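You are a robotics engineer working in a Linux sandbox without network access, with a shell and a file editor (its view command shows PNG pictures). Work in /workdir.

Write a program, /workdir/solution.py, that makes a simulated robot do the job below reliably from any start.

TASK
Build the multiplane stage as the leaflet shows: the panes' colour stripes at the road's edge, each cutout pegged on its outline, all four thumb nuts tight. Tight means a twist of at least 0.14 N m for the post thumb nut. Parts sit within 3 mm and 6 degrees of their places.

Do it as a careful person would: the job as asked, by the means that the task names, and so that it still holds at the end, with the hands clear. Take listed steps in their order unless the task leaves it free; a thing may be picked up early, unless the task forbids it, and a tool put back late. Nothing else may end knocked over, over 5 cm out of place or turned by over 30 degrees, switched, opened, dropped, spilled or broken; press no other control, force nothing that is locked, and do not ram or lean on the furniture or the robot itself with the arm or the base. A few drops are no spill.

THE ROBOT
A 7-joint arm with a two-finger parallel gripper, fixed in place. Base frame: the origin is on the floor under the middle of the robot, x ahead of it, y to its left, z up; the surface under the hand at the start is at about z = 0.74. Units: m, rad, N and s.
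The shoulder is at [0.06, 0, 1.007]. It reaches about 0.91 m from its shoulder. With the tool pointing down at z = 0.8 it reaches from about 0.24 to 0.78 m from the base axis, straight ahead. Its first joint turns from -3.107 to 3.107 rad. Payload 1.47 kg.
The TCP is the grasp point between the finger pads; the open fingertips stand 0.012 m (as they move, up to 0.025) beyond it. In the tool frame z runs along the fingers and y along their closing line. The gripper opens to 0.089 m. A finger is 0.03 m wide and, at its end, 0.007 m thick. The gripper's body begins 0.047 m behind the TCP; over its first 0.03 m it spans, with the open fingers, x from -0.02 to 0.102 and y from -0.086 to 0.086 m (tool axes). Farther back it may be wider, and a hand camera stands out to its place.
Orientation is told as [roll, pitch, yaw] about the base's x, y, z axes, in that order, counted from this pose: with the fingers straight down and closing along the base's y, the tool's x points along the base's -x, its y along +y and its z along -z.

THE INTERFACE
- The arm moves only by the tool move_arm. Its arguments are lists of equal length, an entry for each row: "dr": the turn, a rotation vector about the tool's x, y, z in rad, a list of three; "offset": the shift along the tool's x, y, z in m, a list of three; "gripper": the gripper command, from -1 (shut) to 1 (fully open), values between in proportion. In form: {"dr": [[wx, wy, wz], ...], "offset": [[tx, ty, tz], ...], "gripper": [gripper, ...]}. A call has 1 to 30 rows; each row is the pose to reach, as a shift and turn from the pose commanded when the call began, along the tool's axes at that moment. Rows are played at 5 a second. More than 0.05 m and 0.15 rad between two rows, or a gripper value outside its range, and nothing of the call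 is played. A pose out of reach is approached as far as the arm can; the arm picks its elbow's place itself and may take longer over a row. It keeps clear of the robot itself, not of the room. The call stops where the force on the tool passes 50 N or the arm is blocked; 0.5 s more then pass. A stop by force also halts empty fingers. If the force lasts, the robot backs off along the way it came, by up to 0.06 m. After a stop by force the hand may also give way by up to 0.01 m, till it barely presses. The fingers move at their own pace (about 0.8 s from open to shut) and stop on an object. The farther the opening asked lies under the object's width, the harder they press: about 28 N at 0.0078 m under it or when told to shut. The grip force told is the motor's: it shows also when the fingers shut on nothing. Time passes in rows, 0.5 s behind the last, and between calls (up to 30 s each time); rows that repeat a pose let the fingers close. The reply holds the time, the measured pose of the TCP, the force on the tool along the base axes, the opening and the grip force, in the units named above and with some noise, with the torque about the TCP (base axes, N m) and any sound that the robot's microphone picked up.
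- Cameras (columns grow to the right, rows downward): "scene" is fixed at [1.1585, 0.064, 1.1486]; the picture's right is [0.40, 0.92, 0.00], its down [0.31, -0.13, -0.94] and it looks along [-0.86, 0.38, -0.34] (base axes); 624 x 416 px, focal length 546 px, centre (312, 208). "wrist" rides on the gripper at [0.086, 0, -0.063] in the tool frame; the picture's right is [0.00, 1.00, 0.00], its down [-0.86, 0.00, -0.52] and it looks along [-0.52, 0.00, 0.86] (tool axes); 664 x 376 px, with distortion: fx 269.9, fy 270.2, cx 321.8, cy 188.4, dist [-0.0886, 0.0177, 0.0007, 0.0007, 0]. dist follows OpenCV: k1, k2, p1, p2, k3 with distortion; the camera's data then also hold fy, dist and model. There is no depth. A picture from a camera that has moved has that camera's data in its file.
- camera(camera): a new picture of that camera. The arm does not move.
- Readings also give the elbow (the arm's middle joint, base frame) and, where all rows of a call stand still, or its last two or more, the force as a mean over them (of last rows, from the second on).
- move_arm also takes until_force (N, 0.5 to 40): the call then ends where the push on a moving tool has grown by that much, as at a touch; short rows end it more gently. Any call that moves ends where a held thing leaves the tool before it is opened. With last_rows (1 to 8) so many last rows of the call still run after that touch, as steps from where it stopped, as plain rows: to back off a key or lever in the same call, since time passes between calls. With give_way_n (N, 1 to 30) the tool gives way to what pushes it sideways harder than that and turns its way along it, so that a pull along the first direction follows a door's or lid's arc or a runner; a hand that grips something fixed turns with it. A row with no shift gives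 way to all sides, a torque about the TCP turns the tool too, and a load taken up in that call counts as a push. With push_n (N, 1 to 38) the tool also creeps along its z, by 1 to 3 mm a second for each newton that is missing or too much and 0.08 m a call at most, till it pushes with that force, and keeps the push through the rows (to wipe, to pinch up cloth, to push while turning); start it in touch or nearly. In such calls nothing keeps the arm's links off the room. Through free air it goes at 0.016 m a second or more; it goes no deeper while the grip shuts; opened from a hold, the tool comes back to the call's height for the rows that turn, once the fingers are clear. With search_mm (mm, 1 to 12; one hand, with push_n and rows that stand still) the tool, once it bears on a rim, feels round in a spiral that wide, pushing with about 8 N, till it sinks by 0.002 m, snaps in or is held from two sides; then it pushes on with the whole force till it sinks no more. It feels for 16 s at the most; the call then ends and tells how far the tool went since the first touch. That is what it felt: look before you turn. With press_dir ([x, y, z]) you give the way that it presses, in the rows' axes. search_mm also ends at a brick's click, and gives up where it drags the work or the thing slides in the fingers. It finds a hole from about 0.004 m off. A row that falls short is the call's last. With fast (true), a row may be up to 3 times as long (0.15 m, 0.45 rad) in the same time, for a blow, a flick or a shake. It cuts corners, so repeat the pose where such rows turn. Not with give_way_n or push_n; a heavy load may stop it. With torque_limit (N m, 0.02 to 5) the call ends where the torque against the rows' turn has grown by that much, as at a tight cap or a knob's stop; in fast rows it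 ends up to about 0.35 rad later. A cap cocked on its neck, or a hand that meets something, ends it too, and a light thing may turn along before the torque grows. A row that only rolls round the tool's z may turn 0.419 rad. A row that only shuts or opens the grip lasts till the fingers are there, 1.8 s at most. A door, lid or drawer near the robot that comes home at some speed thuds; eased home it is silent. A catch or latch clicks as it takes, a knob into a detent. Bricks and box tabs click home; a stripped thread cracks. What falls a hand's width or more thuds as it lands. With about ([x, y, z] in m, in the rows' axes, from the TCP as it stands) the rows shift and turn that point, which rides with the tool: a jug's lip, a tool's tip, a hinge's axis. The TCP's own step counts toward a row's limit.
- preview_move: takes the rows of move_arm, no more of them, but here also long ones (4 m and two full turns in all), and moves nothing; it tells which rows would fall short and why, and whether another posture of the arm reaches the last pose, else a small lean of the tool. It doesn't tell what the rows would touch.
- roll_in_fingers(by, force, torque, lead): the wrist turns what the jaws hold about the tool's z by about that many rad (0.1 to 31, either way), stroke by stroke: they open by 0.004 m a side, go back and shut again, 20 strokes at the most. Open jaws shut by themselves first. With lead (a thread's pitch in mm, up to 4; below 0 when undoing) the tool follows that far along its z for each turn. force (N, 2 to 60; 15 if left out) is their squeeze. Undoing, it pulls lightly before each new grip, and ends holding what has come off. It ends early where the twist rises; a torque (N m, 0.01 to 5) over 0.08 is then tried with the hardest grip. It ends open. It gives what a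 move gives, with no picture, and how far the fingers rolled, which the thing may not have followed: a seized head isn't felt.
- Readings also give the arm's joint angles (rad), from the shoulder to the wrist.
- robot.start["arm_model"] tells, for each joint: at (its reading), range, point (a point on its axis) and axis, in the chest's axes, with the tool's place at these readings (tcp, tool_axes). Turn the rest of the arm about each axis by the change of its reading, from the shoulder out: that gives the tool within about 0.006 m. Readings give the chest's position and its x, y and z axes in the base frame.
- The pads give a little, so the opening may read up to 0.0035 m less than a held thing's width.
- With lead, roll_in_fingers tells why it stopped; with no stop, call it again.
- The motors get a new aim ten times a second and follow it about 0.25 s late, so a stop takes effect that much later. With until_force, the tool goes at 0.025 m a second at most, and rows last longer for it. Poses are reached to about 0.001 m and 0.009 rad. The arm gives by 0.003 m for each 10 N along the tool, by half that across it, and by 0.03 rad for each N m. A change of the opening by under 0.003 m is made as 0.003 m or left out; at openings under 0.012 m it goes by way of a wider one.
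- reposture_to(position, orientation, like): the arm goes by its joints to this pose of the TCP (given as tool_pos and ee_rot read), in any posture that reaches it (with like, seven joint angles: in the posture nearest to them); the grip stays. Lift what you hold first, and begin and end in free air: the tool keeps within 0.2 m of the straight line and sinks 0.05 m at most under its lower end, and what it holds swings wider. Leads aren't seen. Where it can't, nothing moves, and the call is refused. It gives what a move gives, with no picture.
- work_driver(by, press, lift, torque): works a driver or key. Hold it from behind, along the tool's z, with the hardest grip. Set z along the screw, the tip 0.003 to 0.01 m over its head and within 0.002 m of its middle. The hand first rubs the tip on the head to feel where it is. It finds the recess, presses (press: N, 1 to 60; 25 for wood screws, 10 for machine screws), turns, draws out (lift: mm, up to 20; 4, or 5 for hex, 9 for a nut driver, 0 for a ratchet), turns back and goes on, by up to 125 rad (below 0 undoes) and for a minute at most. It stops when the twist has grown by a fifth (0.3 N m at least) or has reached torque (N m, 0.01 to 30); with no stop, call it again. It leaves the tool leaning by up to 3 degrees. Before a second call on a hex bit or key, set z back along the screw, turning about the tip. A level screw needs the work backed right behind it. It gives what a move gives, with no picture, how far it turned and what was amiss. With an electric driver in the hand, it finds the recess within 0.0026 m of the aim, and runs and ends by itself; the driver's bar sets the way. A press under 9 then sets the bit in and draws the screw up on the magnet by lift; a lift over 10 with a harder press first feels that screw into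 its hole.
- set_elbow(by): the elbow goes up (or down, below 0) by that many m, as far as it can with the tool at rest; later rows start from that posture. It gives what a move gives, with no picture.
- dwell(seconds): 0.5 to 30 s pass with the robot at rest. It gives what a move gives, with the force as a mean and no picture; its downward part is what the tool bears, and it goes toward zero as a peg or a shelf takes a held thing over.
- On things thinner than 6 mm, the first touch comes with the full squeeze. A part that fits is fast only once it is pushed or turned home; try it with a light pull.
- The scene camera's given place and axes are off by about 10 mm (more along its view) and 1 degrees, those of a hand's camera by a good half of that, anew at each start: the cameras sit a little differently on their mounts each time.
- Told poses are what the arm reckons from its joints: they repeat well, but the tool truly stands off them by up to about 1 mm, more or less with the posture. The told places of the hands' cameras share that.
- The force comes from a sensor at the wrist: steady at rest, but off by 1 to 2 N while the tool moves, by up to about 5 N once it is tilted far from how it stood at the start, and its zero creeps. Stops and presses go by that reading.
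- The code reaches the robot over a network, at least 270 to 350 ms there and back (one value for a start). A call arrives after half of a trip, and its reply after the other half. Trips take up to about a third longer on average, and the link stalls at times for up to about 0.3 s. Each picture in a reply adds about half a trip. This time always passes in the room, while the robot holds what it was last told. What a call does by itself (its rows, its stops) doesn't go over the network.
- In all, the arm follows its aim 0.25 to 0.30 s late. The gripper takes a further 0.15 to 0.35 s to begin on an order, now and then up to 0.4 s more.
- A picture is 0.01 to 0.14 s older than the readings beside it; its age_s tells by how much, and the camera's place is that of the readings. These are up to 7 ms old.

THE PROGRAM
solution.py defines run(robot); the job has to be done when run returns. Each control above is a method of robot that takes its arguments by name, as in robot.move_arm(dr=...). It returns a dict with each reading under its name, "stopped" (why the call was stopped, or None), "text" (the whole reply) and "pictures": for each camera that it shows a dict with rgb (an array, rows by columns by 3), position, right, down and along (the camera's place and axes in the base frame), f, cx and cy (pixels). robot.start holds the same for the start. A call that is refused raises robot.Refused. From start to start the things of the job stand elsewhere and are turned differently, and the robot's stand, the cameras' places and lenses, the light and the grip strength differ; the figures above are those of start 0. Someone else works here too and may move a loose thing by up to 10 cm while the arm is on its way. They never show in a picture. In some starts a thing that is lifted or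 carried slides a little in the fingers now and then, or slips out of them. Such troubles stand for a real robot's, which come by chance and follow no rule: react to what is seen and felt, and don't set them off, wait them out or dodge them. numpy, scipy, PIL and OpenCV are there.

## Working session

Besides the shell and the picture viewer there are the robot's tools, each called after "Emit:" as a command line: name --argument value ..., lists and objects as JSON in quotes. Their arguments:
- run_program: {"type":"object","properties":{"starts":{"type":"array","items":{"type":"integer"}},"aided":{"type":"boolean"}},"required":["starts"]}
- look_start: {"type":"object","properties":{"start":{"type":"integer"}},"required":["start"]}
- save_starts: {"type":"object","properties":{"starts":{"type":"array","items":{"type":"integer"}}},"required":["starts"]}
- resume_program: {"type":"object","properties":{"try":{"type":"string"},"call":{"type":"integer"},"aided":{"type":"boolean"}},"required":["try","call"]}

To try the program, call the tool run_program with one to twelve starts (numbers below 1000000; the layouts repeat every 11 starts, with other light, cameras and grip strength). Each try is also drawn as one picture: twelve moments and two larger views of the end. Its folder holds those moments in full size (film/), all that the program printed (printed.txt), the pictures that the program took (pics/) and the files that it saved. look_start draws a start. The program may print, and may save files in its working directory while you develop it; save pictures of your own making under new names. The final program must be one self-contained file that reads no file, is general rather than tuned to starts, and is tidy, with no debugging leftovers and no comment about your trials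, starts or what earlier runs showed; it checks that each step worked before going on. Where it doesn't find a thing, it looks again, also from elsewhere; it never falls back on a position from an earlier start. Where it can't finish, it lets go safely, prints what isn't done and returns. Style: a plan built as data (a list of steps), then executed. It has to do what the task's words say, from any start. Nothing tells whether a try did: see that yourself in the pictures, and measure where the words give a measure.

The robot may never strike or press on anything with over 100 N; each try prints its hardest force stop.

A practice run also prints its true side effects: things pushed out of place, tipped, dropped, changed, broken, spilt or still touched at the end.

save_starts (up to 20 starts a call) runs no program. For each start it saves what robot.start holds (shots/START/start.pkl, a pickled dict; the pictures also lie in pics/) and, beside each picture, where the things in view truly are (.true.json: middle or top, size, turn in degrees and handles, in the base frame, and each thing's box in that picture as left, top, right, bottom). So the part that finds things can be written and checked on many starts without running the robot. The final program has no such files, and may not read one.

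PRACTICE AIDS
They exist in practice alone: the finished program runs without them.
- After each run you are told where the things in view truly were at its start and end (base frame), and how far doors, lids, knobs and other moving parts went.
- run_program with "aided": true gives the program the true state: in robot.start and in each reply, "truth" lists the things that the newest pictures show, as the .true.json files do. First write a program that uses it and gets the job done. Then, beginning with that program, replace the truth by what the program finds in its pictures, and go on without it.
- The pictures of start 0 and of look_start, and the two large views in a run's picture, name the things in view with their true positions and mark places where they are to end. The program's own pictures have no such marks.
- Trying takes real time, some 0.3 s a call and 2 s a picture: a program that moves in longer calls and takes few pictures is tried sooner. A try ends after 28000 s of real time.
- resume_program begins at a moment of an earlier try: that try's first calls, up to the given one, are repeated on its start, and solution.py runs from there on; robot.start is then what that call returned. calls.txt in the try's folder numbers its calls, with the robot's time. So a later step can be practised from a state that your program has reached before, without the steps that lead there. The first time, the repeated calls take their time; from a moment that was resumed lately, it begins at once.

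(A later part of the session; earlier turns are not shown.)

```bash
cd /workdir; cat src/10_core* src/20_shapes* src/22_plan*
```

```text
import copy
import itertools
from collections import Counter, namedtuple
from functools import cached_property

import cv2
import numpy as np
from scipy import ndimage
from scipy.spatial import cKDTree
from scipy.spatial.transform import Rotation

MM = 0.001
DEG = np.pi / 180
UP = np.array([0.0, 0.0, 1.0])


# ---------------------------------------------------------------- poses (4 x 4)

def pose(xyz=(0, 0, 0), turn=(0, 0, 0)):
    """A pose from a place and a rotation vector or matrix."""
    T = np.eye(4)
    turn = np.asarray(turn, float)
    T[:3, :3] = turn if turn.ndim == 2 else cv2.Rodrigues(turn)[0]
    T[:3, 3] = xyz
    return T


def flat(x, y, z, yaw=0.0):
    return pose((x, y, z), (0, 0, yaw))


def inv(T):
    return pose(-T[:3, :3].T @ T[:3, 3], T[:3, :3].T)


def apply(T, points):
    return np.asarray(points) @ T[:3, :3].T + T[:3, 3]


def rotvec(R):
    return Rotation.from_matrix(R[:3, :3]).as_rotvec()


def nudged(T, shift=(0, 0, 0), turn=(0, 0, 0)):
    """T shifted, and turned about its own origin, along the outer axes."""
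    return pose(T[:3, 3] + shift, pose(turn=turn)[:3, :3] @ T[:3, :3])


def raised(T, by):
    return nudged(T, (0, 0, by))


def difference(A, B):
    """The shift and turn that nudge B onto A."""
    return np.r_[A[:3, 3] - B[:3, 3], rotvec(A[:3, :3] @ B[:3, :3].T)]


def wrap(angle):
    return (angle + np.pi) % (2 * np.pi) - np.pi


def yaw_of(T):
    return np.arctan2(T[1, 0] - T[0, 1], T[0, 0] + T[1, 1])


def tilt_of(T):
    return np.arccos(min(1.0, abs(T[2, 2])))


def unit(v):
    v = np.asarray(v, float)
    return v / np.maximum(np.linalg.norm(v, axis=-1, keepdims=True), 1e-12)


# ---------------------------------------------------------------- pictures

class View:
    """A picture with its camera. `eye` is the camera's true pose in its told pose."""

    def __init__(self, picture, eye=None):
        self.image = np.asarray(picture["rgb"], np.float32)
        axes = np.array([picture["right"], picture["down"], picture["along"]], float).T
        self.told = pose(picture["position"], Rotation.from_matrix(axes).as_matrix())
        self.eye = np.eye(4) if eye is None else eye
        self.focal = np.array([picture["f"], picture.get("fy", picture["f"])], float)
        self.centre = np.array([picture["cx"], picture["cy"]], float) - 0.5
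        self.lens = np.array(picture.get("dist", np.zeros(5)), float)
        self.clear_to = np.full(self.image.shape[:2], np.inf, np.float32)

    @property
    def pose(self):
        return self.told @ self.eye

    @property
    def place(self):
        return self.pose[:3, 3]

    def project(self, points):
        """Pixels of points in the base frame; far off the picture for those behind it."""
        q = apply(inv(self.pose), points)
        depth = np.maximum(q[..., 2], 1e-4)
        x, y = np.clip(q[..., 0] / depth, -3, 3), np.clip(q[..., 1] / depth, -3, 3)
        k1, k2, p1, p2, k3 = self.lens
        r2 = x * x + y * y
        scale = 1 + r2 * (k1 + r2 * (k2 + r2 * k3))
        bent = np.stack([x * scale + 2 * p1 * x * y + p2 * (r2 + 2 * x * x),
                         y * scale + p1 * (r2 + 2 * y * y) + 2 * p2 * x * y], -1)
        return np.where((r2 < 4)[..., None], bent * self.focal + self.centre, -999.0)

    def rays(self, pixels):
        pixels = np.asarray(pixels, float)
        K = np.array([[self.focal[0], 0, self.centre[0]], [0, self.focal[1], self.centre[1]], [0, 0, 1]])
        xy = cv2.undistortPointsIter(pixels.reshape(-1, 1, 2), K, self.lens, None, None, (3, 20, 1e-6))
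        rays = np.c_[xy.reshape(-1, 2), np.ones(len(xy))] @ self.pose[:3, :3].T
        return unit(rays).reshape(pixels.shape[:-1] + (3,))

    def on_level(self, pixels, z):
        rays = self.rays(pixels)
        return self.place + rays * ((z - self.place[2]) / np.minimum(rays[..., 2], -1e-3))[..., None]

    @cached_property
    def ray_grid(self):
        rows, columns = self.clear_to.shape
        return self.rays(np.stack(np.meshgrid(np.arange(0.5, columns, 2), np.arange(0.5, rows, 2)), -1))

    def hidden_by(self, T, boxes):
        """A copy that doesn't see behind the boxes, which are given by their low and high corners in T."""
        inverse = 1 / (self.ray_grid @ T[:3, :3] + 1e-9).astype(np.float32).transpose(2, 0, 1)
        nearest = np.full(inverse.shape[1:], np.inf, np.float32)
        for corners in (boxes - apply(inv(T), self.place)).astype(np.float32):
            a, b = corners[:, :, None, None] * inverse
            enter, leave = np.minimum(a, b).max(0), np.maximum(a, b).min(0)
            nearest = np.where((enter < leave) & (enter > 0), np.minimum(nearest, enter), nearest)
        view = copy.copy(self)
        view.clear_to = np.minimum(self.clear_to, cv2.resize(nearest, self.clear_to.shape[::-1], interpolation=cv2.INTER_NEAREST))
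        return view

    def shows(self, points, pixels=None, margin=3):
        pixels = self.project(points) if pixels is None else pixels
        rows, columns = self.clear_to.shape
        u, v = np.rint(pixels[..., 0]).astype(int), np.rint(pixels[..., 1]).astype(int)
        inside = (u >= margin) & (u < columns - margin) & (v >= margin) & (v < rows - margin)
        distance = np.linalg.norm(points - self.place, axis=-1)
        return inside & (distance < self.clear_to[np.clip(v, 0, rows - 1), np.clip(u, 0, columns - 1)] + 2 * MM)

    def sample(self, pixels, image=None, how=cv2.INTER_LINEAR):
        pixels = pixels.astype(np.float32)
        return cv2.remap(self.image if image is None else image, pixels[..., 0], pixels[..., 1],
                         how, borderMode=cv2.BORDER_REPLICATE)


# ---------------------------------------------------------------- edge models and their fit

STEP, BRIGHT_LINE, DARK_INSIDE, BRIGHT_INSIDE = range(4)


def circle(x, y, radius, start=0.0, end=360.0, count=32):
    angles = np.linspace(start, end, count, endpoint=end - start < 360) * DEG
    return np.c_[x + radius * np.cos(angles), y + radius * np.sin(angles)]


def rectangle(x, y, length, width):
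    return np.array([(-1, -1), (1, -1), (1, 1), (-1, 1)]) * (length / 2, width / 2) + (x, y)


def walk(corners, spacing, closed=True):
    """Evenly spaced points along a polygon, and its direction at each."""
    corners = np.asarray(corners, float)
    corners = np.vstack([corners, corners[:1]]) if closed else corners
    sides = np.diff(corners, axis=0)
    ends = np.r_[0, np.cumsum(np.linalg.norm(sides, axis=1))]
    count = max(2, round(ends[-1] / spacing))
    s = (np.arange(count) + 0.5) * ends[-1] / count
    index = np.searchsorted(ends, s) - 1
    along = unit(sides)[index]
    return corners[index] + along * (s - ends[index])[:, None], along


class Edges:
    """Points on a thing's edges. Polygons are given anticlockwise, in mm."""

    def __init__(self):
        self.point, self.along = np.zeros((0, 3)), np.zeros((0, 3))
        self.faces, self.kind, self.weight = np.zeros((0, 2, 3)), np.zeros(0, int), np.zeros(0)

    def add(self, point, along, face_a, face_b, kind, weight):
        count = len(point)
        faces = np.stack([np.broadcast_to(f, (count, 3)) for f in (face_a, face_b)], 1)
        self.point = np.vstack([self.point, point * MM])
        self.along = np.vstack([self.along, np.broadcast_to(along, (count, 3))])
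        self.faces = np.vstack([self.faces, faces])
        self.kind = np.r_[self.kind, np.full(count, kind)]
        self.weight = np.r_[self.weight, np.full(count, weight)]
        return self

    def marking(self, corners, z, kind=STEP, closed=True, spacing=2.0, weight=1.0):
        """Something printed on, or cut into, a face that looks up."""
        xy, along = walk(corners, spacing, closed)
        return self.add(np.c_[xy, np.full(len(xy), z)], np.c_[along, np.zeros(len(xy))], UP, UP, kind, weight)

    def prism(self, corners, foot, top, spacing=2.0, foot_weight=0.3):
        xy, along = walk(corners, spacing)
        along = np.c_[along, np.zeros(len(xy))]
        outward = np.cross(along, UP)
        self.add(np.c_[xy, np.full(len(xy), top)], along, UP, outward, STEP, 1.0)
        return self.add(np.c_[xy, np.full(len(xy), foot)], along, -UP, outward, STEP, foot_weight)

    def seen(self, T, view):
        """Which points a view shows, their pixels, and the picture's direction across the edge."""
        points = apply(T, self.point)
        sight = unit(apply(inv(T), view.place) - self.point)
        pixels = view.project(points)
        facing = np.einsum("nij,nj->ni", self.faces, sight).max(1) > 0.25
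        index = np.flatnonzero(facing & view.shows(points, pixels))
        ahead = view.project(points[index] + 0.3 * MM * self.along[index] @ T[:3, :3].T)
        along = unit(ahead - pixels[index])
        return index, pixels[index], np.c_[-along[:, 1], along[:, 0]]


def feel_edges(view, pixels, outward, kind, reach):
    """For each point, the shift in pixels to its likeliest edge, and that edge's contrast."""
    steps = np.arange(-2 * reach - 5, 2 * reach + 6) * 0.5
    along = outward[:, ::-1] * (1, -1)
    line = pixels[:, None] + steps[None, :, None] * outward[:, None]
    profile = sum(view.sample(line + side * along[:, None], how=cv2.INTER_CUBIC) for side in (-1, 0, 1)) / 3
    profile = ndimage.gaussian_filter1d(profile, 0.8, axis=1)
    slope = profile[:, 4:-2] - profile[:, 2:-4]
    ridge = profile[:, 3:-3] - np.maximum(profile[:, 6:], profile[:, :-6])
    bump = profile[:, 3:-3] - (profile[:, 6:] + profile[:, :-6]) / 2
    kind = kind[:, None]
    response = np.select(
        [kind == BRIGHT_LINE, kind == DARK_INSIDE, kind == BRIGHT_INSIDE],
        [bump.mean(2) * (ridge.mean(2) > -0.3 * bump.mean(2)), slope.mean(2), -slope.mean(2)],
        np.sqrt((slope ** 2).mean(2)))
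    response = np.maximum(response, 0)
    steps = steps[4:-4]
    left, middle, right = response[:, :-2], response[:, 1:-1], response[:, 2:]
    merit = np.sqrt(middle) * (middle >= left) * (middle > right) * np.exp(-0.7 * (steps / reach) ** 2)
    rows, best = np.arange(len(merit)), merit.argmax(1)
    a, b, c = left[rows, best], middle[rows, best], right[rows, best]
    shift = steps[best] + 0.25 * np.clip((a - c) / np.minimum(a - 2 * b + c, -1e-6), -1, 1)
    return shift, b * (merit[rows, best] > 0)


class Fit:
    """A fitted pose: `score` is the share of the edges in view that lie on edges of the pictures."""

    def __init__(self, T, score, count, spread):
        self.T, self.score, self.count, self.spread = T, score, count, spread


def fit_edges(edges, T, views, sigma, reaches=(6, 4, 3, 2, 2), prior=None, axes=np.eye(3), eye_sigma=None):
    """Moves the pose T till the edges lie on those of the views. `sigma` tells how far, along and
    about the axes, it may well be from the prior. Each of several views may be a little off its
    told place. With eye_sigma the camera's mount is fitted too."""
    prior, count = T if prior is None else prior, len(views)
    slack = np.zeros((count, 3))
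    stiffness = np.diag(1 / np.r_[sigma, eye_sigma or [1e-6] * 6, [0.5 * MM if count > 1 else 1e-6] * (3 * count)] ** 2)
    stiffness[:6, :6] = np.kron(np.eye(2), axes) @ stiffness[:6, :6] @ np.kron(np.eye(2), axes.T)
    for reach in reaches:
        rows, shifts, trusts, weights = [], [], [], []
        for k, view in enumerate(views):
            seeming = nudged(T, slack[k])
            index, pixels, outward = edges.seen(seeming, view)
            if len(index) < 3:
                continue
            shift, contrast = feel_edges(view, pixels, outward, edges.kind[index], reach)
            points = apply(seeming, edges.point[index])
            push = ((view.project(points[:, None] + 1e-5 * np.eye(3)) - pixels[:, None]) @ outward[..., None])[..., 0] / 1e-5
            row = np.zeros((len(index), len(stiffness)))
            row[:, :3] = row[:, 12 + 3 * k:15 + 3 * k] = push
            row[:, 3:6] = np.cross(points - seeming[:3, 3], push)
            if eye_sigma:
                row[:, 6:12] = -np.c_[push, np.cross(points - view.place, push)] @ np.kron(np.eye(2), view.pose[:3, :3])
            rows.append(row)
            shifts.append(shift)
            trusts.append(contrast ** 2 / (contrast ** 2 + 5.0 ** 2))
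            weights.append(edges.weight[index])
        if not rows:
            return Fit(T, 0.0, 0, np.asarray(sigma, float))
        J, shift, trust, weight = (np.concatenate(a) for a in (rows, shifts, trusts, weights))
        offset = np.r_[difference(T, prior), difference(views[0].eye, np.eye(4)) * bool(eye_sigma), slack.ravel()]
        step = np.zeros(len(offset))
        for width in np.array([1.0, 0.6, 0.4, 0.3]) * reach:
            w = weight * trust / (1 + ((shift - J @ step) / width) ** 2) ** 2 / reach ** 2
            information = J.T @ (J * w[:, None]) + stiffness
            step = np.linalg.solve(information, J.T @ (w * shift) - stiffness @ offset)
        T, slack = nudged(T, step[:3], step[3:6]), slack + step[12:].reshape(-1, 3)
        if eye_sigma:
            views[0].eye[:] = views[0].eye @ pose(step[6:9], step[9:12])
    agreement = trust * np.exp(-0.5 * ((shift - J @ step) / 0.6) ** 2)
    return Fit(T, weight @ agreement / weight.sum(), weight.sum(), np.sqrt(np.diag(np.linalg.inv(information)))[:6])


# ---------------------------------------------------------------- the kit (mm)
# A part's frame lies in the middle of its upper face; the stage's y points from the road to the sky.

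TABLE_Z = 0.740
MAT_THICKNESS, PLATE_THICKNESS, PANE_THICKNESS = 9.0, 10.0, 3.0
MAT_Z = TABLE_Z + MAT_THICKNESS * MM
POST_X, POST_Y, POST_HEIGHT = 74.0, 48.0, 88.0
CUTOUT_THICKNESS, PEG_LENGTH = 8.0, 6.0
GRIP_X, GRIP_WIDTH, GRIP_LENGTH, GRIP_HEIGHT = 97.0, 12.0, 34.0, 13.0
NUT_RADIUS, NUT_HEIGHT = 10.15, 13.0


def inside(corners, spacing, margin=0.0):
    """A grid of points within a polygon, at least `margin` from its rim."""
    corners = np.asarray(corners, np.float32)
    axes = [np.arange(-(size // spacing) / 2, (size // spacing) / 2 + 0.1) * spacing + middle for size, middle
            in zip(np.ptp(corners, axis=0) - 2 * margin, (corners.min(0) + corners.max(0)) / 2)]
    return np.array([(x, y) for x in axes[0] for y in axes[1]
                     if cv2.pointPolygonTest(corners, (float(x), float(y)), True) >= margin - 1e-3])


def scattered(corners, count):
    """So many points, spread over a polygon and clear of its rim."""
    area = cv2.contourArea(np.asarray(corners, np.float32))
    points = inside(corners, np.sqrt(area / count) / 3, margin=min(2.5, np.ptp(corners, axis=0).min() / 2.2))
    chosen = [points[0]]
    while len(chosen) < count:
        chosen.append(points[np.linalg.norm(points[:, None] - chosen, axis=2).min(1).argmax()])
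    return np.array(chosen)


def at_height(xy, z):
    return np.c_[xy, np.full(len(xy), z)] * MM


def shell(corners, foot, top, spacing=4.0):
    """Points over the top and the sides of a prism."""
    rim = walk(corners, spacing)[0]
    levels = np.linspace(foot, top, int((top - foot) // (2 * spacing)) + 2)
    return np.vstack([at_height(inside(corners, spacing), top)] + [at_height(rim, z) for z in levels])


class Grasp:
    """Fingers closing along `angle` on a width, about a point, with the tips `depth` under the top."""

    def __init__(self, x, y, z, angle, width, depth, cost=0.0):
        self.point, self.angle = np.array([x, y, z]) * MM, angle * DEG
        self.width, self.depth, self.cost = width * MM, depth * MM, cost


class Shape:
    """A kind of part: its edges, its body, its coloured patches, and the ways to take it. `folds`
    tells at how many yaws it looks the same, and `boxes` hold what can't be seen through."""

    def __init__(self, name, kind, height, edges, body, patches, grasps, folds=1):
        self.name, self.kind, self.height = name, kind, height * MM
        self.edges, self.body, self.grasps, self.folds = edges, body, grasps, folds
        self.radius = np.linalg.norm(body[:, :2], axis=1).max()
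        self.hides_pegs = kind == "cutout" and folds > 1
        self.bounds = self.boxes = np.array([[body.min(0), body.max(0)]])
        spots = [(colour, at_height(scattered(corners, count), z)) for colour, corners, z, count in patches]
        self.spots = np.vstack([points for _, points in spots])
        self.spot_colours = [colour for colour, points in spots for _ in points]


def base_shape():
    x = np.linspace(-63, 63, 43)
    edges = Edges().marking(np.c_[x, -13.85 + 4.1 * np.sin((x + 15.1) * 2 * np.pi / 101.4)], 0, closed=False)
    edges.marking([(-63, -25.4), (63, -25.4)], 0, closed=False, spacing=3)
    edges.marking([(65.1, -23), (65.1, 58.2), (-65.1, 58.2), (-65.1, -23)], 0, closed=False, spacing=3)
    for middle in np.arange(-2, 3) * 26.1 - 0.55:
        edges.marking([(middle - 6, -47.3), (middle + 6, -47.3)], 0, BRIGHT_LINE, closed=False)
        for side in (-1, 1):
            end = middle + side * 7.3
            edges.marking([(end, -47.3 - side * 0.3), (end, -47.3 + side * 0.3)], 0, BRIGHT_INSIDE, closed=False)
    plate = rectangle(0, 0, 169.6, 119.6)
    edges.marking(plate, 0, spacing=4, weight=0.4)
    posts = [shell(circle(sx * POST_X, sy * POST_Y, 3, count=8), 0, POST_HEIGHT, 3) for sx in (-1, 1) for sy in (-1, 1)]
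    patches = [("sky", rectangle(0, 28, 124, 54), 0, 16), ("hill", rectangle(0, -21, 124, 6), 0, 6),
               ("road", rectangle(0, -36, 124, 14), 0, 6), ("mat", rectangle(0, -74, 170, 12), 0, 6)]
    return Shape("base", "base", PLATE_THICKNESS, edges, np.vstack(posts + [shell(plate, -PLATE_THICKNESS, 0)]), patches, [])


def riser_shape(name, colour, height):
    bar = rectangle(0, 0, 18, 118)
    edges = Edges().prism(bar, -height, 0, spacing=3)
    for side in (-1, 1):
        edges.marking(circle(0, side * POST_Y, 3.8), 0, DARK_INSIDE, spacing=1.2)
    grasps = [Grasp(0, y, 0, 0, 18, 13, abs(y) / 15) for y in (0, -12, 12, -24, 24, -36, 36, -48, 48)]
    patches = [(colour, rectangle(0, 0, 16, 84), 0, 14)] + [("hole", circle(0, side * POST_Y, 3), 0, 2) for side in (-1, 1)]
    return Shape(name, "riser", height, edges, shell(bar, -height, 0), patches, grasps, folds=2)


def cutout_shape(name, outline, pegs, patches, grasps, prints=(), folds=1):
    edges = Edges().prism(outline, -CUTOUT_THICKNESS, 0, spacing=1.5, foot_weight=0.7)
    for corners, closed in prints:
        edges.marking(corners, 0, closed=closed, spacing=1.5)
    height = CUTOUT_THICKNESS + PEG_LENGTH
    body = np.vstack([shell(outline, -CUTOUT_THICKNESS, 0, 3), at_height(pegs, -height)])
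    shape = Shape(name, "cutout", height, edges, body, [(colour, corners, 0, 20) for colour, corners in patches],
                  [Grasp(x, y, 0, angle, width, 6, cost) for x, y, angle, width, cost in grasps], folds)
    shape.outline, shape.pegs = np.asarray(outline, float), np.asarray(pegs, float)
    return shape


def pane_shape(name, colour, outlines):
    edges, body, patches = Edges(), [shell(rectangle(0, 0, 208, 120), -PANE_THICKNESS, 0)], []
    for side in (-1, 1):
        grip = rectangle(side * GRIP_X, 0, GRIP_WIDTH, GRIP_LENGTH)
        edges.prism(grip, 0, GRIP_HEIGHT, spacing=2.5, foot_weight=0.5)
        body.append(shell(grip, 0, GRIP_HEIGHT))
        patches.append((colour, grip, GRIP_HEIGHT, 8))
    stripe = rectangle(0, -56, 52, 3.6)
    edges.marking(stripe, 0, spacing=2.5)
    for shape, place in outlines:
        edges.marking(shape.outline + place, 0, BRIGHT_LINE, spacing=2.5)
    grasps = [Grasp(side * GRIP_X, 0, GRIP_HEIGHT, 0, GRIP_WIDTH, 11.5) for side in (-1, 1)]
    shape = Shape(name, "pane", PANE_THICKNESS, edges, np.vstack(body), patches + [(colour, stripe, 0, 5)], grasps)
    shape.boxes = np.array([[grip.min(0), grip.max(0)] for grip in body[1:]])
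    return shape


def nut_shape():
    rim = circle(0, 0, NUT_RADIUS)
    edges = Edges().prism(circle(0, 0, 9.9), -11, -0.2, spacing=2, foot_weight=0.3)
    edges.marking(circle(0, 0, 3.1), 0, DARK_INSIDE, spacing=0.8)
    grasps = [Grasp(0, 0, 0, angle, 2 * NUT_RADIUS, 10) for angle in range(0, 180, 15)]
    return Shape("thumb nut", "nut", NUT_HEIGHT, edges, shell(rim, -NUT_HEIGHT, 0, 3), [("brass", rim, 0, 12), ("hole", circle(0, 0, 2), 0, 2)], grasps, folds=0)


def kit():
    disc, crown = circle(0, 0, 16), circle(0, 7, 17)
    tree = np.vstack([circle(0, 7, 17, -76.4, 256.4), [(-4, -24), (4, -24)]])
    cloud = np.vstack([circle(14, -3.5, 10, -90, 105, 14), circle(0, 0.9, 12.6, 34, 146, 10),
                       circle(-14, -3.5, 10, 75, 270, 14)])
    house = [(-18, -23), (18, -23), (18, 5.7), (0, 23), (-18, 5.7)]
    house_prints = [(rectangle(side * 10.1, -2.3, 7.5, 7.7), True) for side in (-1, 1)] + [
        ([(3.8, -22), (3.8, -9.6), (-3.8, -9.6), (-3.8, -22)], False), ([(-16, 5.7), (16, 5.7)], False)]
    ramp = [(-23, -14), (23, -14), (23, 14), (13.1, 14), (-23, -8.9)]
    cat = [(-16.6, -24), (15.4, -24), (17.5, 4.5), (1.5, 24), (-17.5, 24)]
    shapes = [
        base_shape(), nut_shape(),
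        riser_shape("tall riser", "wood", 30), riser_shape("medium riser", "brown", 24),
        riser_shape("low riser", "black", 18),
        cutout_shape("sun", disc, [(-8, 0), (8, 0)], [("yellow", disc)],
                     [(0, 0, angle, 32, 0) for angle in range(0, 180, 15)], folds=2),
        cutout_shape("cloud", cloud, [(-11, -3.5), (11, -3.5)], [("white", cloud)],
                     [(0, 0, 90, 27, 0), (0, -3.5, 0, 48, 1)]),
        cutout_shape("tree", tree, [(-9, 7), (9, 7)], [("green", crown)],
                     [(0, 7, angle, 34, abs(angle) / 40) for angle in (0, -15, 15, -28, 28)] + [(0, 0, 90, 48, 1)],
                     [(circle(0, 7, 17, 259, 281, 3), False)]),
        cutout_shape("house", house, [(-10, -6.5), (10, -6.5)], [("red", rectangle(0, -8.6, 36, 28.7))],
                     [(0, -6.5, 0, 36, 0), (0, 0, 90, 46, 1)], house_prints),
        cutout_shape("ramp", ramp, [(-11.7, -7), (11.7, -7)], [("orange", ramp)],
                     [(15, 0, 90, 28, 0), (0, -11, 0, 46, 0.5)]),
        cutout_shape("cat", cat, [(-9.5, -10.5), (9, -10.5)], [("cream", cat)],
                     [(-3, 0, 90, 48, 0), (0.2, -3, 1, 34.6, 0.3)])]
    shapes = {shape.name: shape for shape in shapes}
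    for colour, outlines in OUTLINES.items():
        name = f"{colour} pane"
        shapes[name] = pane_shape(name, colour, [(shapes[cutout], place) for cutout, place in outlines.items()])
    return shapes


OUTLINES = {"blue": {"sun": (36.0, 32.4), "cloud": (-29.7, 31.0)},
            "green": {"tree": (40.0, -0.4), "house": (-38.0, 3.7)},
            "purple": {"ramp": (31.0, -35.2), "cat": (-15.3, -18.2)}}
SHAPES = kit()


# ---------------------------------------------------------------- the plan (mm)
# Each step names a part and the place of its upper face on the stage, in the leaflet's order.

Step = namedtuple("Step", "part x y z")
PLAN = [
    Step("tall riser", POST_X, 0, 30),
    Step("tall riser", -POST_X, 0, 30),
    Step("blue pane", 0, 0, 33),
    Step("sun", *OUTLINES["blue"]["sun"], 41),
    Step("cloud", *OUTLINES["blue"]["cloud"], 41),
    Step("medium riser", POST_X, 0, 57),
    Step("medium riser", -POST_X, 0, 57),
    Step("green pane", 0, 0, 60),
    Step("tree", *OUTLINES["green"]["tree"], 68),
    Step("house", *OUTLINES["green"]["house"], 68),
    Step("low riser", POST_X, 0, 78),
    Step("low riser", -POST_X, 0, 78),
    Step("purple pane", 0, 0, 81),
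    Step("ramp", *OUTLINES["purple"]["ramp"], 89),
    Step("cat", *OUTLINES["purple"]["cat"], 89),
    Step("thumb nut", -POST_X, -POST_Y, 94),
    Step("thumb nut", POST_X, POST_Y, 94),
    Step("thumb nut", -POST_X, POST_Y, 94),
    Step("thumb nut", POST_X, -POST_Y, 94),
]


def seat_of(step):
    return flat(step.x * MM, step.y * MM, step.z * MM)


def entry_of(step):
    """How far over its seat a part meets the posts or the pane."""
    shape = SHAPES[step.part]
    return PEG_LENGTH * MM if shape.kind == "cutout" else (POST_HEIGHT - step.z) * MM + shape.height
```

```bash
cd /workdir; cat src/25_search* src/27_judge* src/30_arm*
```

```text
# ---------------------------------------------------------------- searching pictures

PALETTE = {
    "sky": [(185, 218, 238), (215, 235, 248)], "hill": [(179, 201, 154)], "road": [(156, 155, 156)],
    "mat": [(97, 127, 110)], "hole": [(20, 14, 6), (48, 42, 34)],
    "wood": [(223, 186, 139)], "brown": [(144, 107, 84)], "black": [(62, 61, 61), (98, 96, 96)],
    "yellow": [(245, 215, 62), (200, 170, 38)], "white": [(241, 241, 236)], "green": [(92, 154, 96)], "red": [(195, 69, 64), (160, 42, 40)],
    "orange": [(237, 145, 71)], "cream": [(236, 226, 204)], "blue": [(62, 108, 178), (100, 135, 180)],
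    "purple": [(132, 90, 171)], "brass": [(125, 100, 38), (198, 160, 68), (240, 222, 125), (245, 243, 210)]}
CELL, LEVEL, DIRECTIONS = 3 * MM, 6 * MM, 8


def likeness(rgb, colour):
    """How well pixels match a colour, from 0 to 1; hue counts for more than brightness."""
    logs = np.log(np.maximum(rgb, 0) + 20)
    best = 0
    for sample in np.log(np.array(PALETTE[colour], np.float32) + 20):
        offset = logs - sample
        brightness = offset.mean(-1)
        hue = ((offset - brightness[..., None]) ** 2).sum(-1) / (0.075 + 0.13 * np.linalg.norm(sample - sample.mean())) ** 2
        best = np.maximum(best, np.exp(-0.5 * (hue + (brightness / 0.27) ** 2)))
    return best


class Chart:
    """A level rectangle about a frame, each place as the most upright view shows it. Its layers
    tell where there is each colour and each direction of edge."""

    def __init__(self, views, frame, size):
        x, y = ((np.arange(round(side / CELL)) + 0.5) * CELL - side / 2 for side in size)
        self.points = apply(frame, np.stack(np.broadcast_arrays(x[None], y[:, None], 0.0), -1))
        picture, upright = np.zeros((3 * len(y), 3 * len(x), 3), np.float32), np.zeros((len(y), len(x)))
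        for view in views:
            pixels = view.project(self.points)
            sight = view.place - self.points
            merit = view.shows(self.points, pixels, margin=6) * sight[..., 2] ** 2 / (sight ** 2).sum(-1) ** 1.25
            better = np.kron(merit > upright, np.ones((3, 3), bool))
            picture[better] = view.sample(cv2.resize(pixels, None, fx=3, fy=3))[better]
            upright = np.maximum(upright, merit)
        self.picture = cv2.GaussianBlur(picture, (0, 0), 0.6)
        self.colours, self.shown = self.picture[1::3, 1::3], upright > 0
        roots = np.sqrt(np.maximum(self.picture, 0))
        dx, dy = (cv2.Sobel(roots, cv2.CV_32F, *order) / 8 for order in ((1, 0), (0, 1)))
        cosine, sine, power = (dx * dx - dy * dy).mean(2), 2 * (dx * dy).mean(2), (dx * dx + dy * dy).mean(2)
        self.layers = {}
        for k in range(DIRECTIONS):
            angle = 2 * np.pi * k / DIRECTIONS
            across = np.maximum(-(cosine * np.cos(angle) + sine * np.sin(angle)) / (power + 1e-9), 0)
            response = (across ** 2 * power / (power + 0.22 ** 2)).astype(np.float32)
            self.layers[k] = (255 * self.shown * cv2.dilate(response, np.ones((4, 4)))[1::3, 1::3]).astype(np.uint16)

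    def layer(self, key):
        if key not in self.layers:
            self.layers[key] = (255 * self.shown * likeness(self.colours, key)).astype(np.uint16)
        return self.layers[key]


class Search:
    """Looks for shapes in some views, within a rectangle about a frame."""

    def __init__(self, views, frame, size):
        self.views, self.frame, self.size, self.charts = views, frame, size, {}

    def chart(self, z):
        level = round(z / LEVEL)
        if level not in self.charts:
            self.charts[level] = Chart(self.views, flat(*self.frame[:2, 3], level * LEVEL, yaw_of(self.frame)), self.size)
        return self.charts[level]

    def mean(self, points, keys, z, yaw, border):
        """For each place of a template, the mean of the layers under its points."""
        rows, columns = np.array(self.chart(z).shown.shape) - 2 * border
        total = np.zeros((rows, columns), np.uint16)
        cells = np.rint(apply(flat(0, 0, 0, yaw), points)[:, :2] / CELL).astype(int) + border
        for (i, j), height, key in zip(cells.tolist(), points[:, 2].tolist(), keys):
            total += self.chart(z + height).layer(key)[j:j + rows, i:i + columns]
        return total * np.float32(1 / (255 * len(points)))

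    def find(self, shape, z, count):
        """The likeliest places of a shape that lies flat with its top at z. Each is a score and
        the poses at the yaws that suit it best."""
        upper = np.flatnonzero(shape.edges.faces[:, 0, 2] > 0)
        upper = upper[::int(np.ceil(len(upper) / 70))]
        points, along = shape.edges.point[upper], shape.edges.along[upper]
        radius = np.linalg.norm(np.vstack([points, shape.spots])[:, :2], axis=1).max()
        border = int(radius / CELL) + 2
        span = 2 * np.pi / shape.folds if shape.folds else 0
        best, best_yaw = 0, 0
        for yaw in np.linspace(0, span, int(span * radius / (1.3 * CELL)) + 1, endpoint=False):
            directions = np.rint((np.arctan2(along[:, 1], along[:, 0]) + yaw) * DIRECTIONS / np.pi).astype(int) % DIRECTIONS
            score = (self.mean(points, directions.tolist(), z, yaw, border)
                     * self.mean(shape.spots, shape.spot_colours, z, yaw, border))
            best_yaw, best = np.where(score > best, yaw, best_yaw), np.maximum(score, best)
        peaks = np.argwhere((best == ndimage.maximum_filter(best, 7)) & (best > 0.04))
        peaks = sorted(map(tuple, peaks), key=lambda peak: -best[peak])[:count]
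        places = self.chart(z).points[border:, border:]
        return [(best[peak], flat(*places[peak][:2], z, best_yaw[peak] + yaw_of(self.frame))) for peak in peaks]


CLEAR, DOUBTFUL = 0.55, 0.36


def best_views(views, point, count):
    """Those of the views that show the point best."""
    views = [view for view in views if view.shows(point[None])[0]]
    return sorted(views, key=lambda view: np.linalg.norm((view.place - point) * (1, 1, 0.6)))[:count]


def colour_match(shape, T, views):
    """How well the shape's patches have their colours at this pose, from 0 to 1."""
    points, colours, matches = apply(T, shape.spots), np.array(shape.spot_colours), []
    for view in views:
        pixels = view.project(points)
        rgb, shown = view.sample(pixels[None])[0], view.shows(points, pixels)
        matches += [likeness(rgb[shown & (colours == colour)], colour) for colour in set(colours)]
    matches = np.concatenate(matches) if matches else []
    return np.mean(matches) if len(matches) > 3 else 0.0


def sighting(shape, guess, views, sigma=(6 * MM,) * 3 + (0.25,) * 3, reaches=(7, 5, 4, 3, 2, 2), **options):
    """Fits a shape that lies near the guess; the fit's `merit` takes in its colours too."""
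    fit = fit_edges(shape.edges, guess, views, sigma, reaches, **options)
    in_view = min(1.0, fit.count / (0.25 * shape.edges.weight.sum()))
    fit.merit = fit.score * np.sqrt(colour_match(shape, fit.T, views)) * in_view
    return fit


def postures(shape, T):
    """The ways in which a part may lie where a flat one seems to: cutouts tip over on their pegs."""
    if shape.kind != "cutout":
        return [T]
    middle = flat(0, 0, -CUTOUT_THICKNESS / 2 * MM)
    return [T @ middle @ flat(0, 0, -abs(tip) * 0.012, yaw) @ pose(turn=(tip, 0, 0)) @ inv(middle)
            for yaw in np.arange(0, 360 / shape.folds, 30) * DEG for tip in (-0.5, 0, 0.5)]


def examine(shape, guesses, views, tries=30):
    """The best fit of a shape about the guesses. Till it is a clear one, it is shaken and fitted anew."""
    views, chance = best_views(views, guesses[0][:3, 3], 3), np.random.default_rng(len(views))
    if len(guesses) > 3:
        rough = [sighting(shape, T, views[:2], reaches=(7, 5, 3, 2)) for T in guesses]
        guesses = [fit.T for fit in sorted(rough, key=lambda fit: -fit.merit)[:3]]
    fits = [sighting(shape, T, views) for T in guesses]
    turn = min(0.25, 6 * MM / shape.radius)
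    for k in range(tries):
        fits = sorted(fits, key=lambda fit: -fit.merit)[:3]
        if fits[0].merit > CLEAR + 0.12 or fits[0].merit > CLEAR and k > tries / 4:
            break
        shaken = nudged(fits[k % len(fits)].T, chance.normal(0, 4 * MM, 3), chance.normal(0, turn, 3))
        fits.append(sighting(shape, shaken, views))
    return max(fits, key=lambda fit: fit.merit)


def overlap(shape_a, A, shape_b, B):
    """Whether two parts would take up the same room at these poses."""
    a, b = apply(A, shape_a.spots), apply(B, shape_b.spots)
    return np.mean(np.linalg.norm(a[:, None] - b, axis=2).min(1) < 7 * MM) > 0.3


def pick_out(search, shape, count, levels, taken):
    """So many fits of a shape as the search finds, up to count, apart from the taken (shape, pose)."""
    places = sorted((place for z in levels for place in search.find(shape, z, count + 6)), key=lambda place: -place[0])
    fits = []

    def is_free(T):
        return not any(overlap(shape, T, *other) for other in taken + [(shape, fit.T) for fit in fits])

    for thorough in (False, True):
        doubtful = []
        for _, T in places[:None if not thorough else 2 * count + 6]:
            if len(fits) < count and is_free(T):
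                fit = examine(shape, postures(shape, T) if thorough else [T], search.views, 30 if thorough else 4)
                (fits if fit.merit > CLEAR and is_free(fit.T) else doubtful).append(fit)
    for fit in sorted(doubtful, key=lambda fit: -fit.merit):
        if len(fits) < count and fit.merit > DOUBTFUL and is_free(fit.T):
            fits.append(fit)
    return fits


def resting(shape, T):
    """A fitted pose without a tilt that is only noise. A disc gets the axis that it's tipped about as its x."""
    if tilt_of(T) < (0.2 if shape.kind == "nut" else 0.04):
        return flat(*T[:3, 3], yaw_of(T))
    if shape.hides_pegs and tilt_of(T) > 0.2:
        axis = np.cross(UP, T[:3, 2]) @ T[:3, :3]
        return T @ flat(0, 0, 0, wrap(2 * np.arctan2(axis[1], axis[0])) / 2)
    return T


# ---------------------------------------------------------------- the arm

FINGERS_DOWN = np.diag([-1.0, 1.0, -1.0])
MOUNT = pose((0.086, 0, -0.063), [[0, -0.8558, -0.5173], [1, 0, 0], [0, -0.5173, 0.8558]])
SHOULDER = np.array([0.06, 0.0, 1.007])
ARM_LENGTH, WRIST_OFFSET, HAND_LENGTH = 0.6487, 0.076, 0.2467
FULL_OPENING, FINGER_WIDTH = 0.089, 0.030
# A finger's thickness between two distances from its tip, and the corners of the gripper's parts, in mm.
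FINGER_PROFILE = np.array([(7, 0, 5), (10, 5, 10), (14, 10, 24), (18, 24, 36), (22, 36, 45), (28, 45, 52),
                           (40, 52, 59), (53, 59, 110)]) * MM
BODY_BOXES = np.array([((-22, -53, -80), (22, 53, -46)), ((-32, -53, -100), (32, 53, -62)),
                       ((-58, -20, -125), (0, 20, -80)), ((-42, -53, -290), (42, 53, -100)),
                       ((66, -20, -100), (112, 20, -50)), ((30, -8, -145), (95, 8, -75))]) * MM
FELL_SHORT = "the arm fell short"


class Trouble(Exception):
    """A step did not come off."""


class Rethink(Trouble):
    """A step has to be planned anew, though nothing has been touched."""


def tool_axes(yaw, lean=0.0, roll=0.0):
    """Fingers down at this yaw, leaning towards the camera's side, and rolled towards one finger."""
    return Rotation.from_euler("yxz", (lean, roll, yaw)).as_matrix() @ FINGERS_DOWN


def tool_yaw(T):
    return yaw_of(T[:3, :3] @ FINGERS_DOWN)


def bearing(point):
    return np.arctan2(point[1] - SHOULDER[1], point[0] - SHOULDER[0])


def tip_reach(opening):
    """How far the fingertips stand beyond the TCP."""
    return np.sqrt(0.056 ** 2 - ((opening - 0.017) / 2) ** 2) - 0.0313


def wrist_pose(T):
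    """The reach to spare for a tool pose, and about where the last joint then stands."""
    flange = T[:3, 3] - HAND_LENGTH * T[:3, 2] - SHOULDER
    outward = unit(flange - (flange @ T[:3, 2]) * T[:3, 2])
    spare = ARM_LENGTH - np.linalg.norm(flange - WRIST_OFFSET * outward)
    return spare, np.arctan2(-outward @ T[:3, 1], outward @ T[:3, 0])


def can_reach(T, spare=0.004, twist=2.5):
    left, angle = wrist_pose(T)
    return left >= spare and abs(angle) <= twist


def drawn_in(T, spare=0.006):
    """The pose, shifted towards the robot as far as is needed to reach it."""
    for _ in range(4):
        missing = spare - wrist_pose(T)[0]
        if missing > 0:
            towards = unit((T[:3, 3] - HAND_LENGTH * T[:3, 2] - SHOULDER) * (1, 1, 0))
            T = nudged(T, -missing * towards)
    return T


def unwound_yaw(T):
    """The tool's yaw, counted so that it changes evenly within the range of the last joint."""
    middle = bearing(T[:3, 3] - HAND_LENGTH * T[:3, 2]) - np.pi
    return middle + wrap(tool_yaw(T) - middle)


def finger_boxes(opening):
    """The fingers as boxes in the tool's frame."""
    thickness, start, end = FINGER_PROFILE.T
    tip, inner, half = tip_reach(opening), np.full(len(start), opening / 2), np.full(len(start), FINGER_WIDTH / 2)
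    outer = np.minimum(inner + thickness, 0.087)
    return np.vstack([np.stack([np.c_[-half, low, tip - end], np.c_[half, high, tip - start]], 1)
                      for low, high in ((inner, outer), (-outer, -inner))])


def lowest(T, boxes):
    """The height of the lowest corner of boxes that ride with the pose."""
    return T[2, 3] + (boxes * T[2, :3]).min(1).sum(1).min()


def overlook(point, yaw, lean, distance):
    """A tool pose whose camera sees the point from this far, clear of the fingers."""
    for yaw, lean in [(yaw, lean)] + [(bearing(point) - np.pi, more * DEG) for more in (20, 30, 40, 50)]:
        axes = tool_axes(yaw, lean)
        T = pose(point - axes @ apply(MOUNT, distance * unit((0, -0.17, 1))), axes)
        if can_reach(T, spare=-0.03):
            break
    return drawn_in(T)


def between(A, B, pivot=(0, 0, 0), step=0.04, turn=0.13):
    """Tool poses from A to B. The pivot, a point that rides with the tool, goes straight."""
    yaw_a, yaw_b = unwound_yaw(A), unwound_yaw(B)
    lean_a, lean_b = (flat(0, 0, 0, -yaw)[:3, :3] @ T[:3, :3] for yaw, T in ((yaw_a, A), (yaw_b, B)))
    tilt, start, end = rotvec(lean_a.T @ lean_b), apply(A, pivot), apply(B, pivot)
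    angle = np.hypot(yaw_b - yaw_a, np.linalg.norm(tilt))
    count = int(max(1, np.ceil((np.linalg.norm(end - start) + angle * np.linalg.norm(pivot)) / step),
                    np.ceil(angle / turn)))
    poses = []
    for share in np.arange(1, count) / count:
        axes = flat(0, 0, 0, yaw_a + share * (yaw_b - yaw_a))[:3, :3] @ lean_a @ pose(turn=share * tilt)[:3, :3]
        poses.append(pose(start + share * (end - start) - axes @ pivot, axes))
    return poses + [B]


class Arm:
    """Moves by poses in the base frame, and keeps track of the pose last commanded."""

    def __init__(self, robot):
        self.robot, self.reading = robot, robot.start
        self.eye, self.gain, self.bias = np.eye(4), 1.0, np.zeros(6)
        self.width = FULL_OPENING
        self.first_view = self.look()
        self.aim = self.T

    @property
    def told(self):
        return pose(self.reading["tool_pos"], Rotation.from_euler("xyz", self.reading["ee_rot"]).as_matrix() @ FINGERS_DOWN)

    @property
    def T(self):
        return nudged(self.told, self.bias[:3], self.bias[3:])

    @property
    def opening(self):
        return self.reading["opening"]

    def view_of(self, picture):
        view = View(picture, self.eye)
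        view.image, view.tool = view.image * self.gain, view.told @ inv(MOUNT)
        self.bias = difference(view.tool, self.told)
        return view.hidden_by(view.tool, np.vstack([finger_boxes(self.opening + MM), BODY_BOXES[:1]]))

    def look(self):
        return self.view_of(self.robot.camera(camera="wrist")["pictures"]["wrist"])

    def adopt(self, reply):
        """Takes over the reply of a call that moved the tool by itself."""
        self.reading = reply
        self.aim = self.T
        return reply

    def play(self, poses, **options):
        """One call that plays the poses as rows."""
        rows = [inv(self.aim) @ T for T in poses]
        grip = float(np.clip(2 * self.width / FULL_OPENING - 1, -1, 1))
        self.reading = self.robot.move_arm(dr=[rotvec(row).tolist() for row in rows],
                                           offset=[row[:3, 3].tolist() for row in rows],
                                           gripper=[grip] * len(rows), **options)
        start, self.aim = self.aim, poses[-1]
        way = self.aim[:3, 3] - start[:3, 3]
        if self.reading["stopped"]:
            self.aim = nudged(start, unit(way) * (unit(way) @ (self.T[:3, 3] - start[:3, 3])))
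        error = difference(self.T, self.aim)
        if np.linalg.norm(error[:3]) > 4 * MM or np.linalg.norm(error[3:]) > 0.025:
            log("off aim", error * 1000, self.reading["text"][-420:-120])
            self.aim = self.T
            return self.reading["stopped"] or (FELL_SHORT if "out of reach" in self.reading["text"] else None)
        if not options and np.linalg.norm(way) > 0.03:
            self.aim = nudged(self.aim, 0.2 * error[:3], 0.2 * error[3:])
        return self.reading["stopped"]

    def follow(self, poses, **options):
        """Goes through closely spaced poses; returns why it was stopped, or None."""
        while poses:
            poses = between(self.aim, poses[0], step=0.049, turn=0.148) + poses[1:]
            stop = self.play(poses[:24], **options)
            if stop:
                return stop
            poses = poses[24:]
        return None

    def unwind(self):
        """Rolls the hand till its last joint stands in the middle of its range."""
        angle = self.reading["joint angles"][6]
        count = int(abs(angle) / 0.3) + 1
        self.play([self.aim @ flat(0, 0, 0, -angle * k / count) for k in range(1, count + 1)])

    def straighten(self):
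        """Brings the elbow back over the line to the hand if it has drifted aside. The hand has to be in free air."""
        q, T = self.reading["joint angles"], self.T
        heading = bearing(T[:3, 3] - HAND_LENGTH * T[:3, 2])
        if max(abs(q[0] - heading), abs(q[2])) > 0.7:
            like = [float(angle) for angle in (heading, q[1] * np.cos(q[2]), 0, q[3], 0, q[5], wrist_pose(T)[1])]
            self.move(drawn_in(raised(self.aim, 0.03)))
            try:
                self.adopt(self.robot.reposture_to(position=self.reading["tool_pos"], orientation=self.reading["ee_rot"], like=like))
            except self.robot.Refused:
                self.adopt(self.robot.set_elbow(by=0.2))
            log("straightened", q, self.reading["joint angles"], self.reading["stopped"])

    def move(self, *goals, pivot=(0, 0, 0), step=0.04, **options):
        """Goes through the goals in straight lines, drawing in what lies out of reach between them."""
        poses = [self.aim]
        for goal in goals:
            leg = between(poses[-1], goal, pivot, step)
            for T in [drawn_in(T, 0.002) for T in leg[:-1]] + [goal]:
                poses += between(poses[-1], T, step=0.049, turn=0.148)
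        return self.follow(poses[1:], **options)

    def slide(self, shift, force, step):
        """Shifts the tool slowly; tells whether it met something on the way."""
        count = int(np.ceil(np.linalg.norm(shift) / step))
        poses = [nudged(self.aim, np.asarray(shift) * k / count) for k in range(1, count + 1)]
        return self.follow(poses, until_force=force) is not None

    def set_opening(self, width):
        self.width = width
        self.follow([self.aim] * 2)

    def weigh(self):
        """The force on the tool at rest."""
        self.reading = self.robot.dwell(seconds=0.5)
        return np.array(self.reading["mean force"])

    def settle(self, goal, points, tolerance=0.45 * MM, tries=6):
        """Brings the points, which ride with the tool, sideways onto their places for the goal pose.
        The joints stick over short ways, so each correction is run up to from above."""
        for _ in range(tries):
            error = np.linalg.norm((apply(self.T, points) - apply(goal, points))[:, :2], axis=1).max()
            if error < tolerance and abs(self.T[2, 3] - goal[2, 3]) < 1.5 * MM:
                break
            miss, offset = difference(goal, self.T), difference(self.aim, self.T)
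            aim = nudged(self.aim, miss[:3] - 0.4 * offset[:3], miss[3:] - 0.4 * offset[3:])
            self.move(nudged(aim, (0, 0, 3 * MM), (0, 0, 0.012)), aim)
        return error
```

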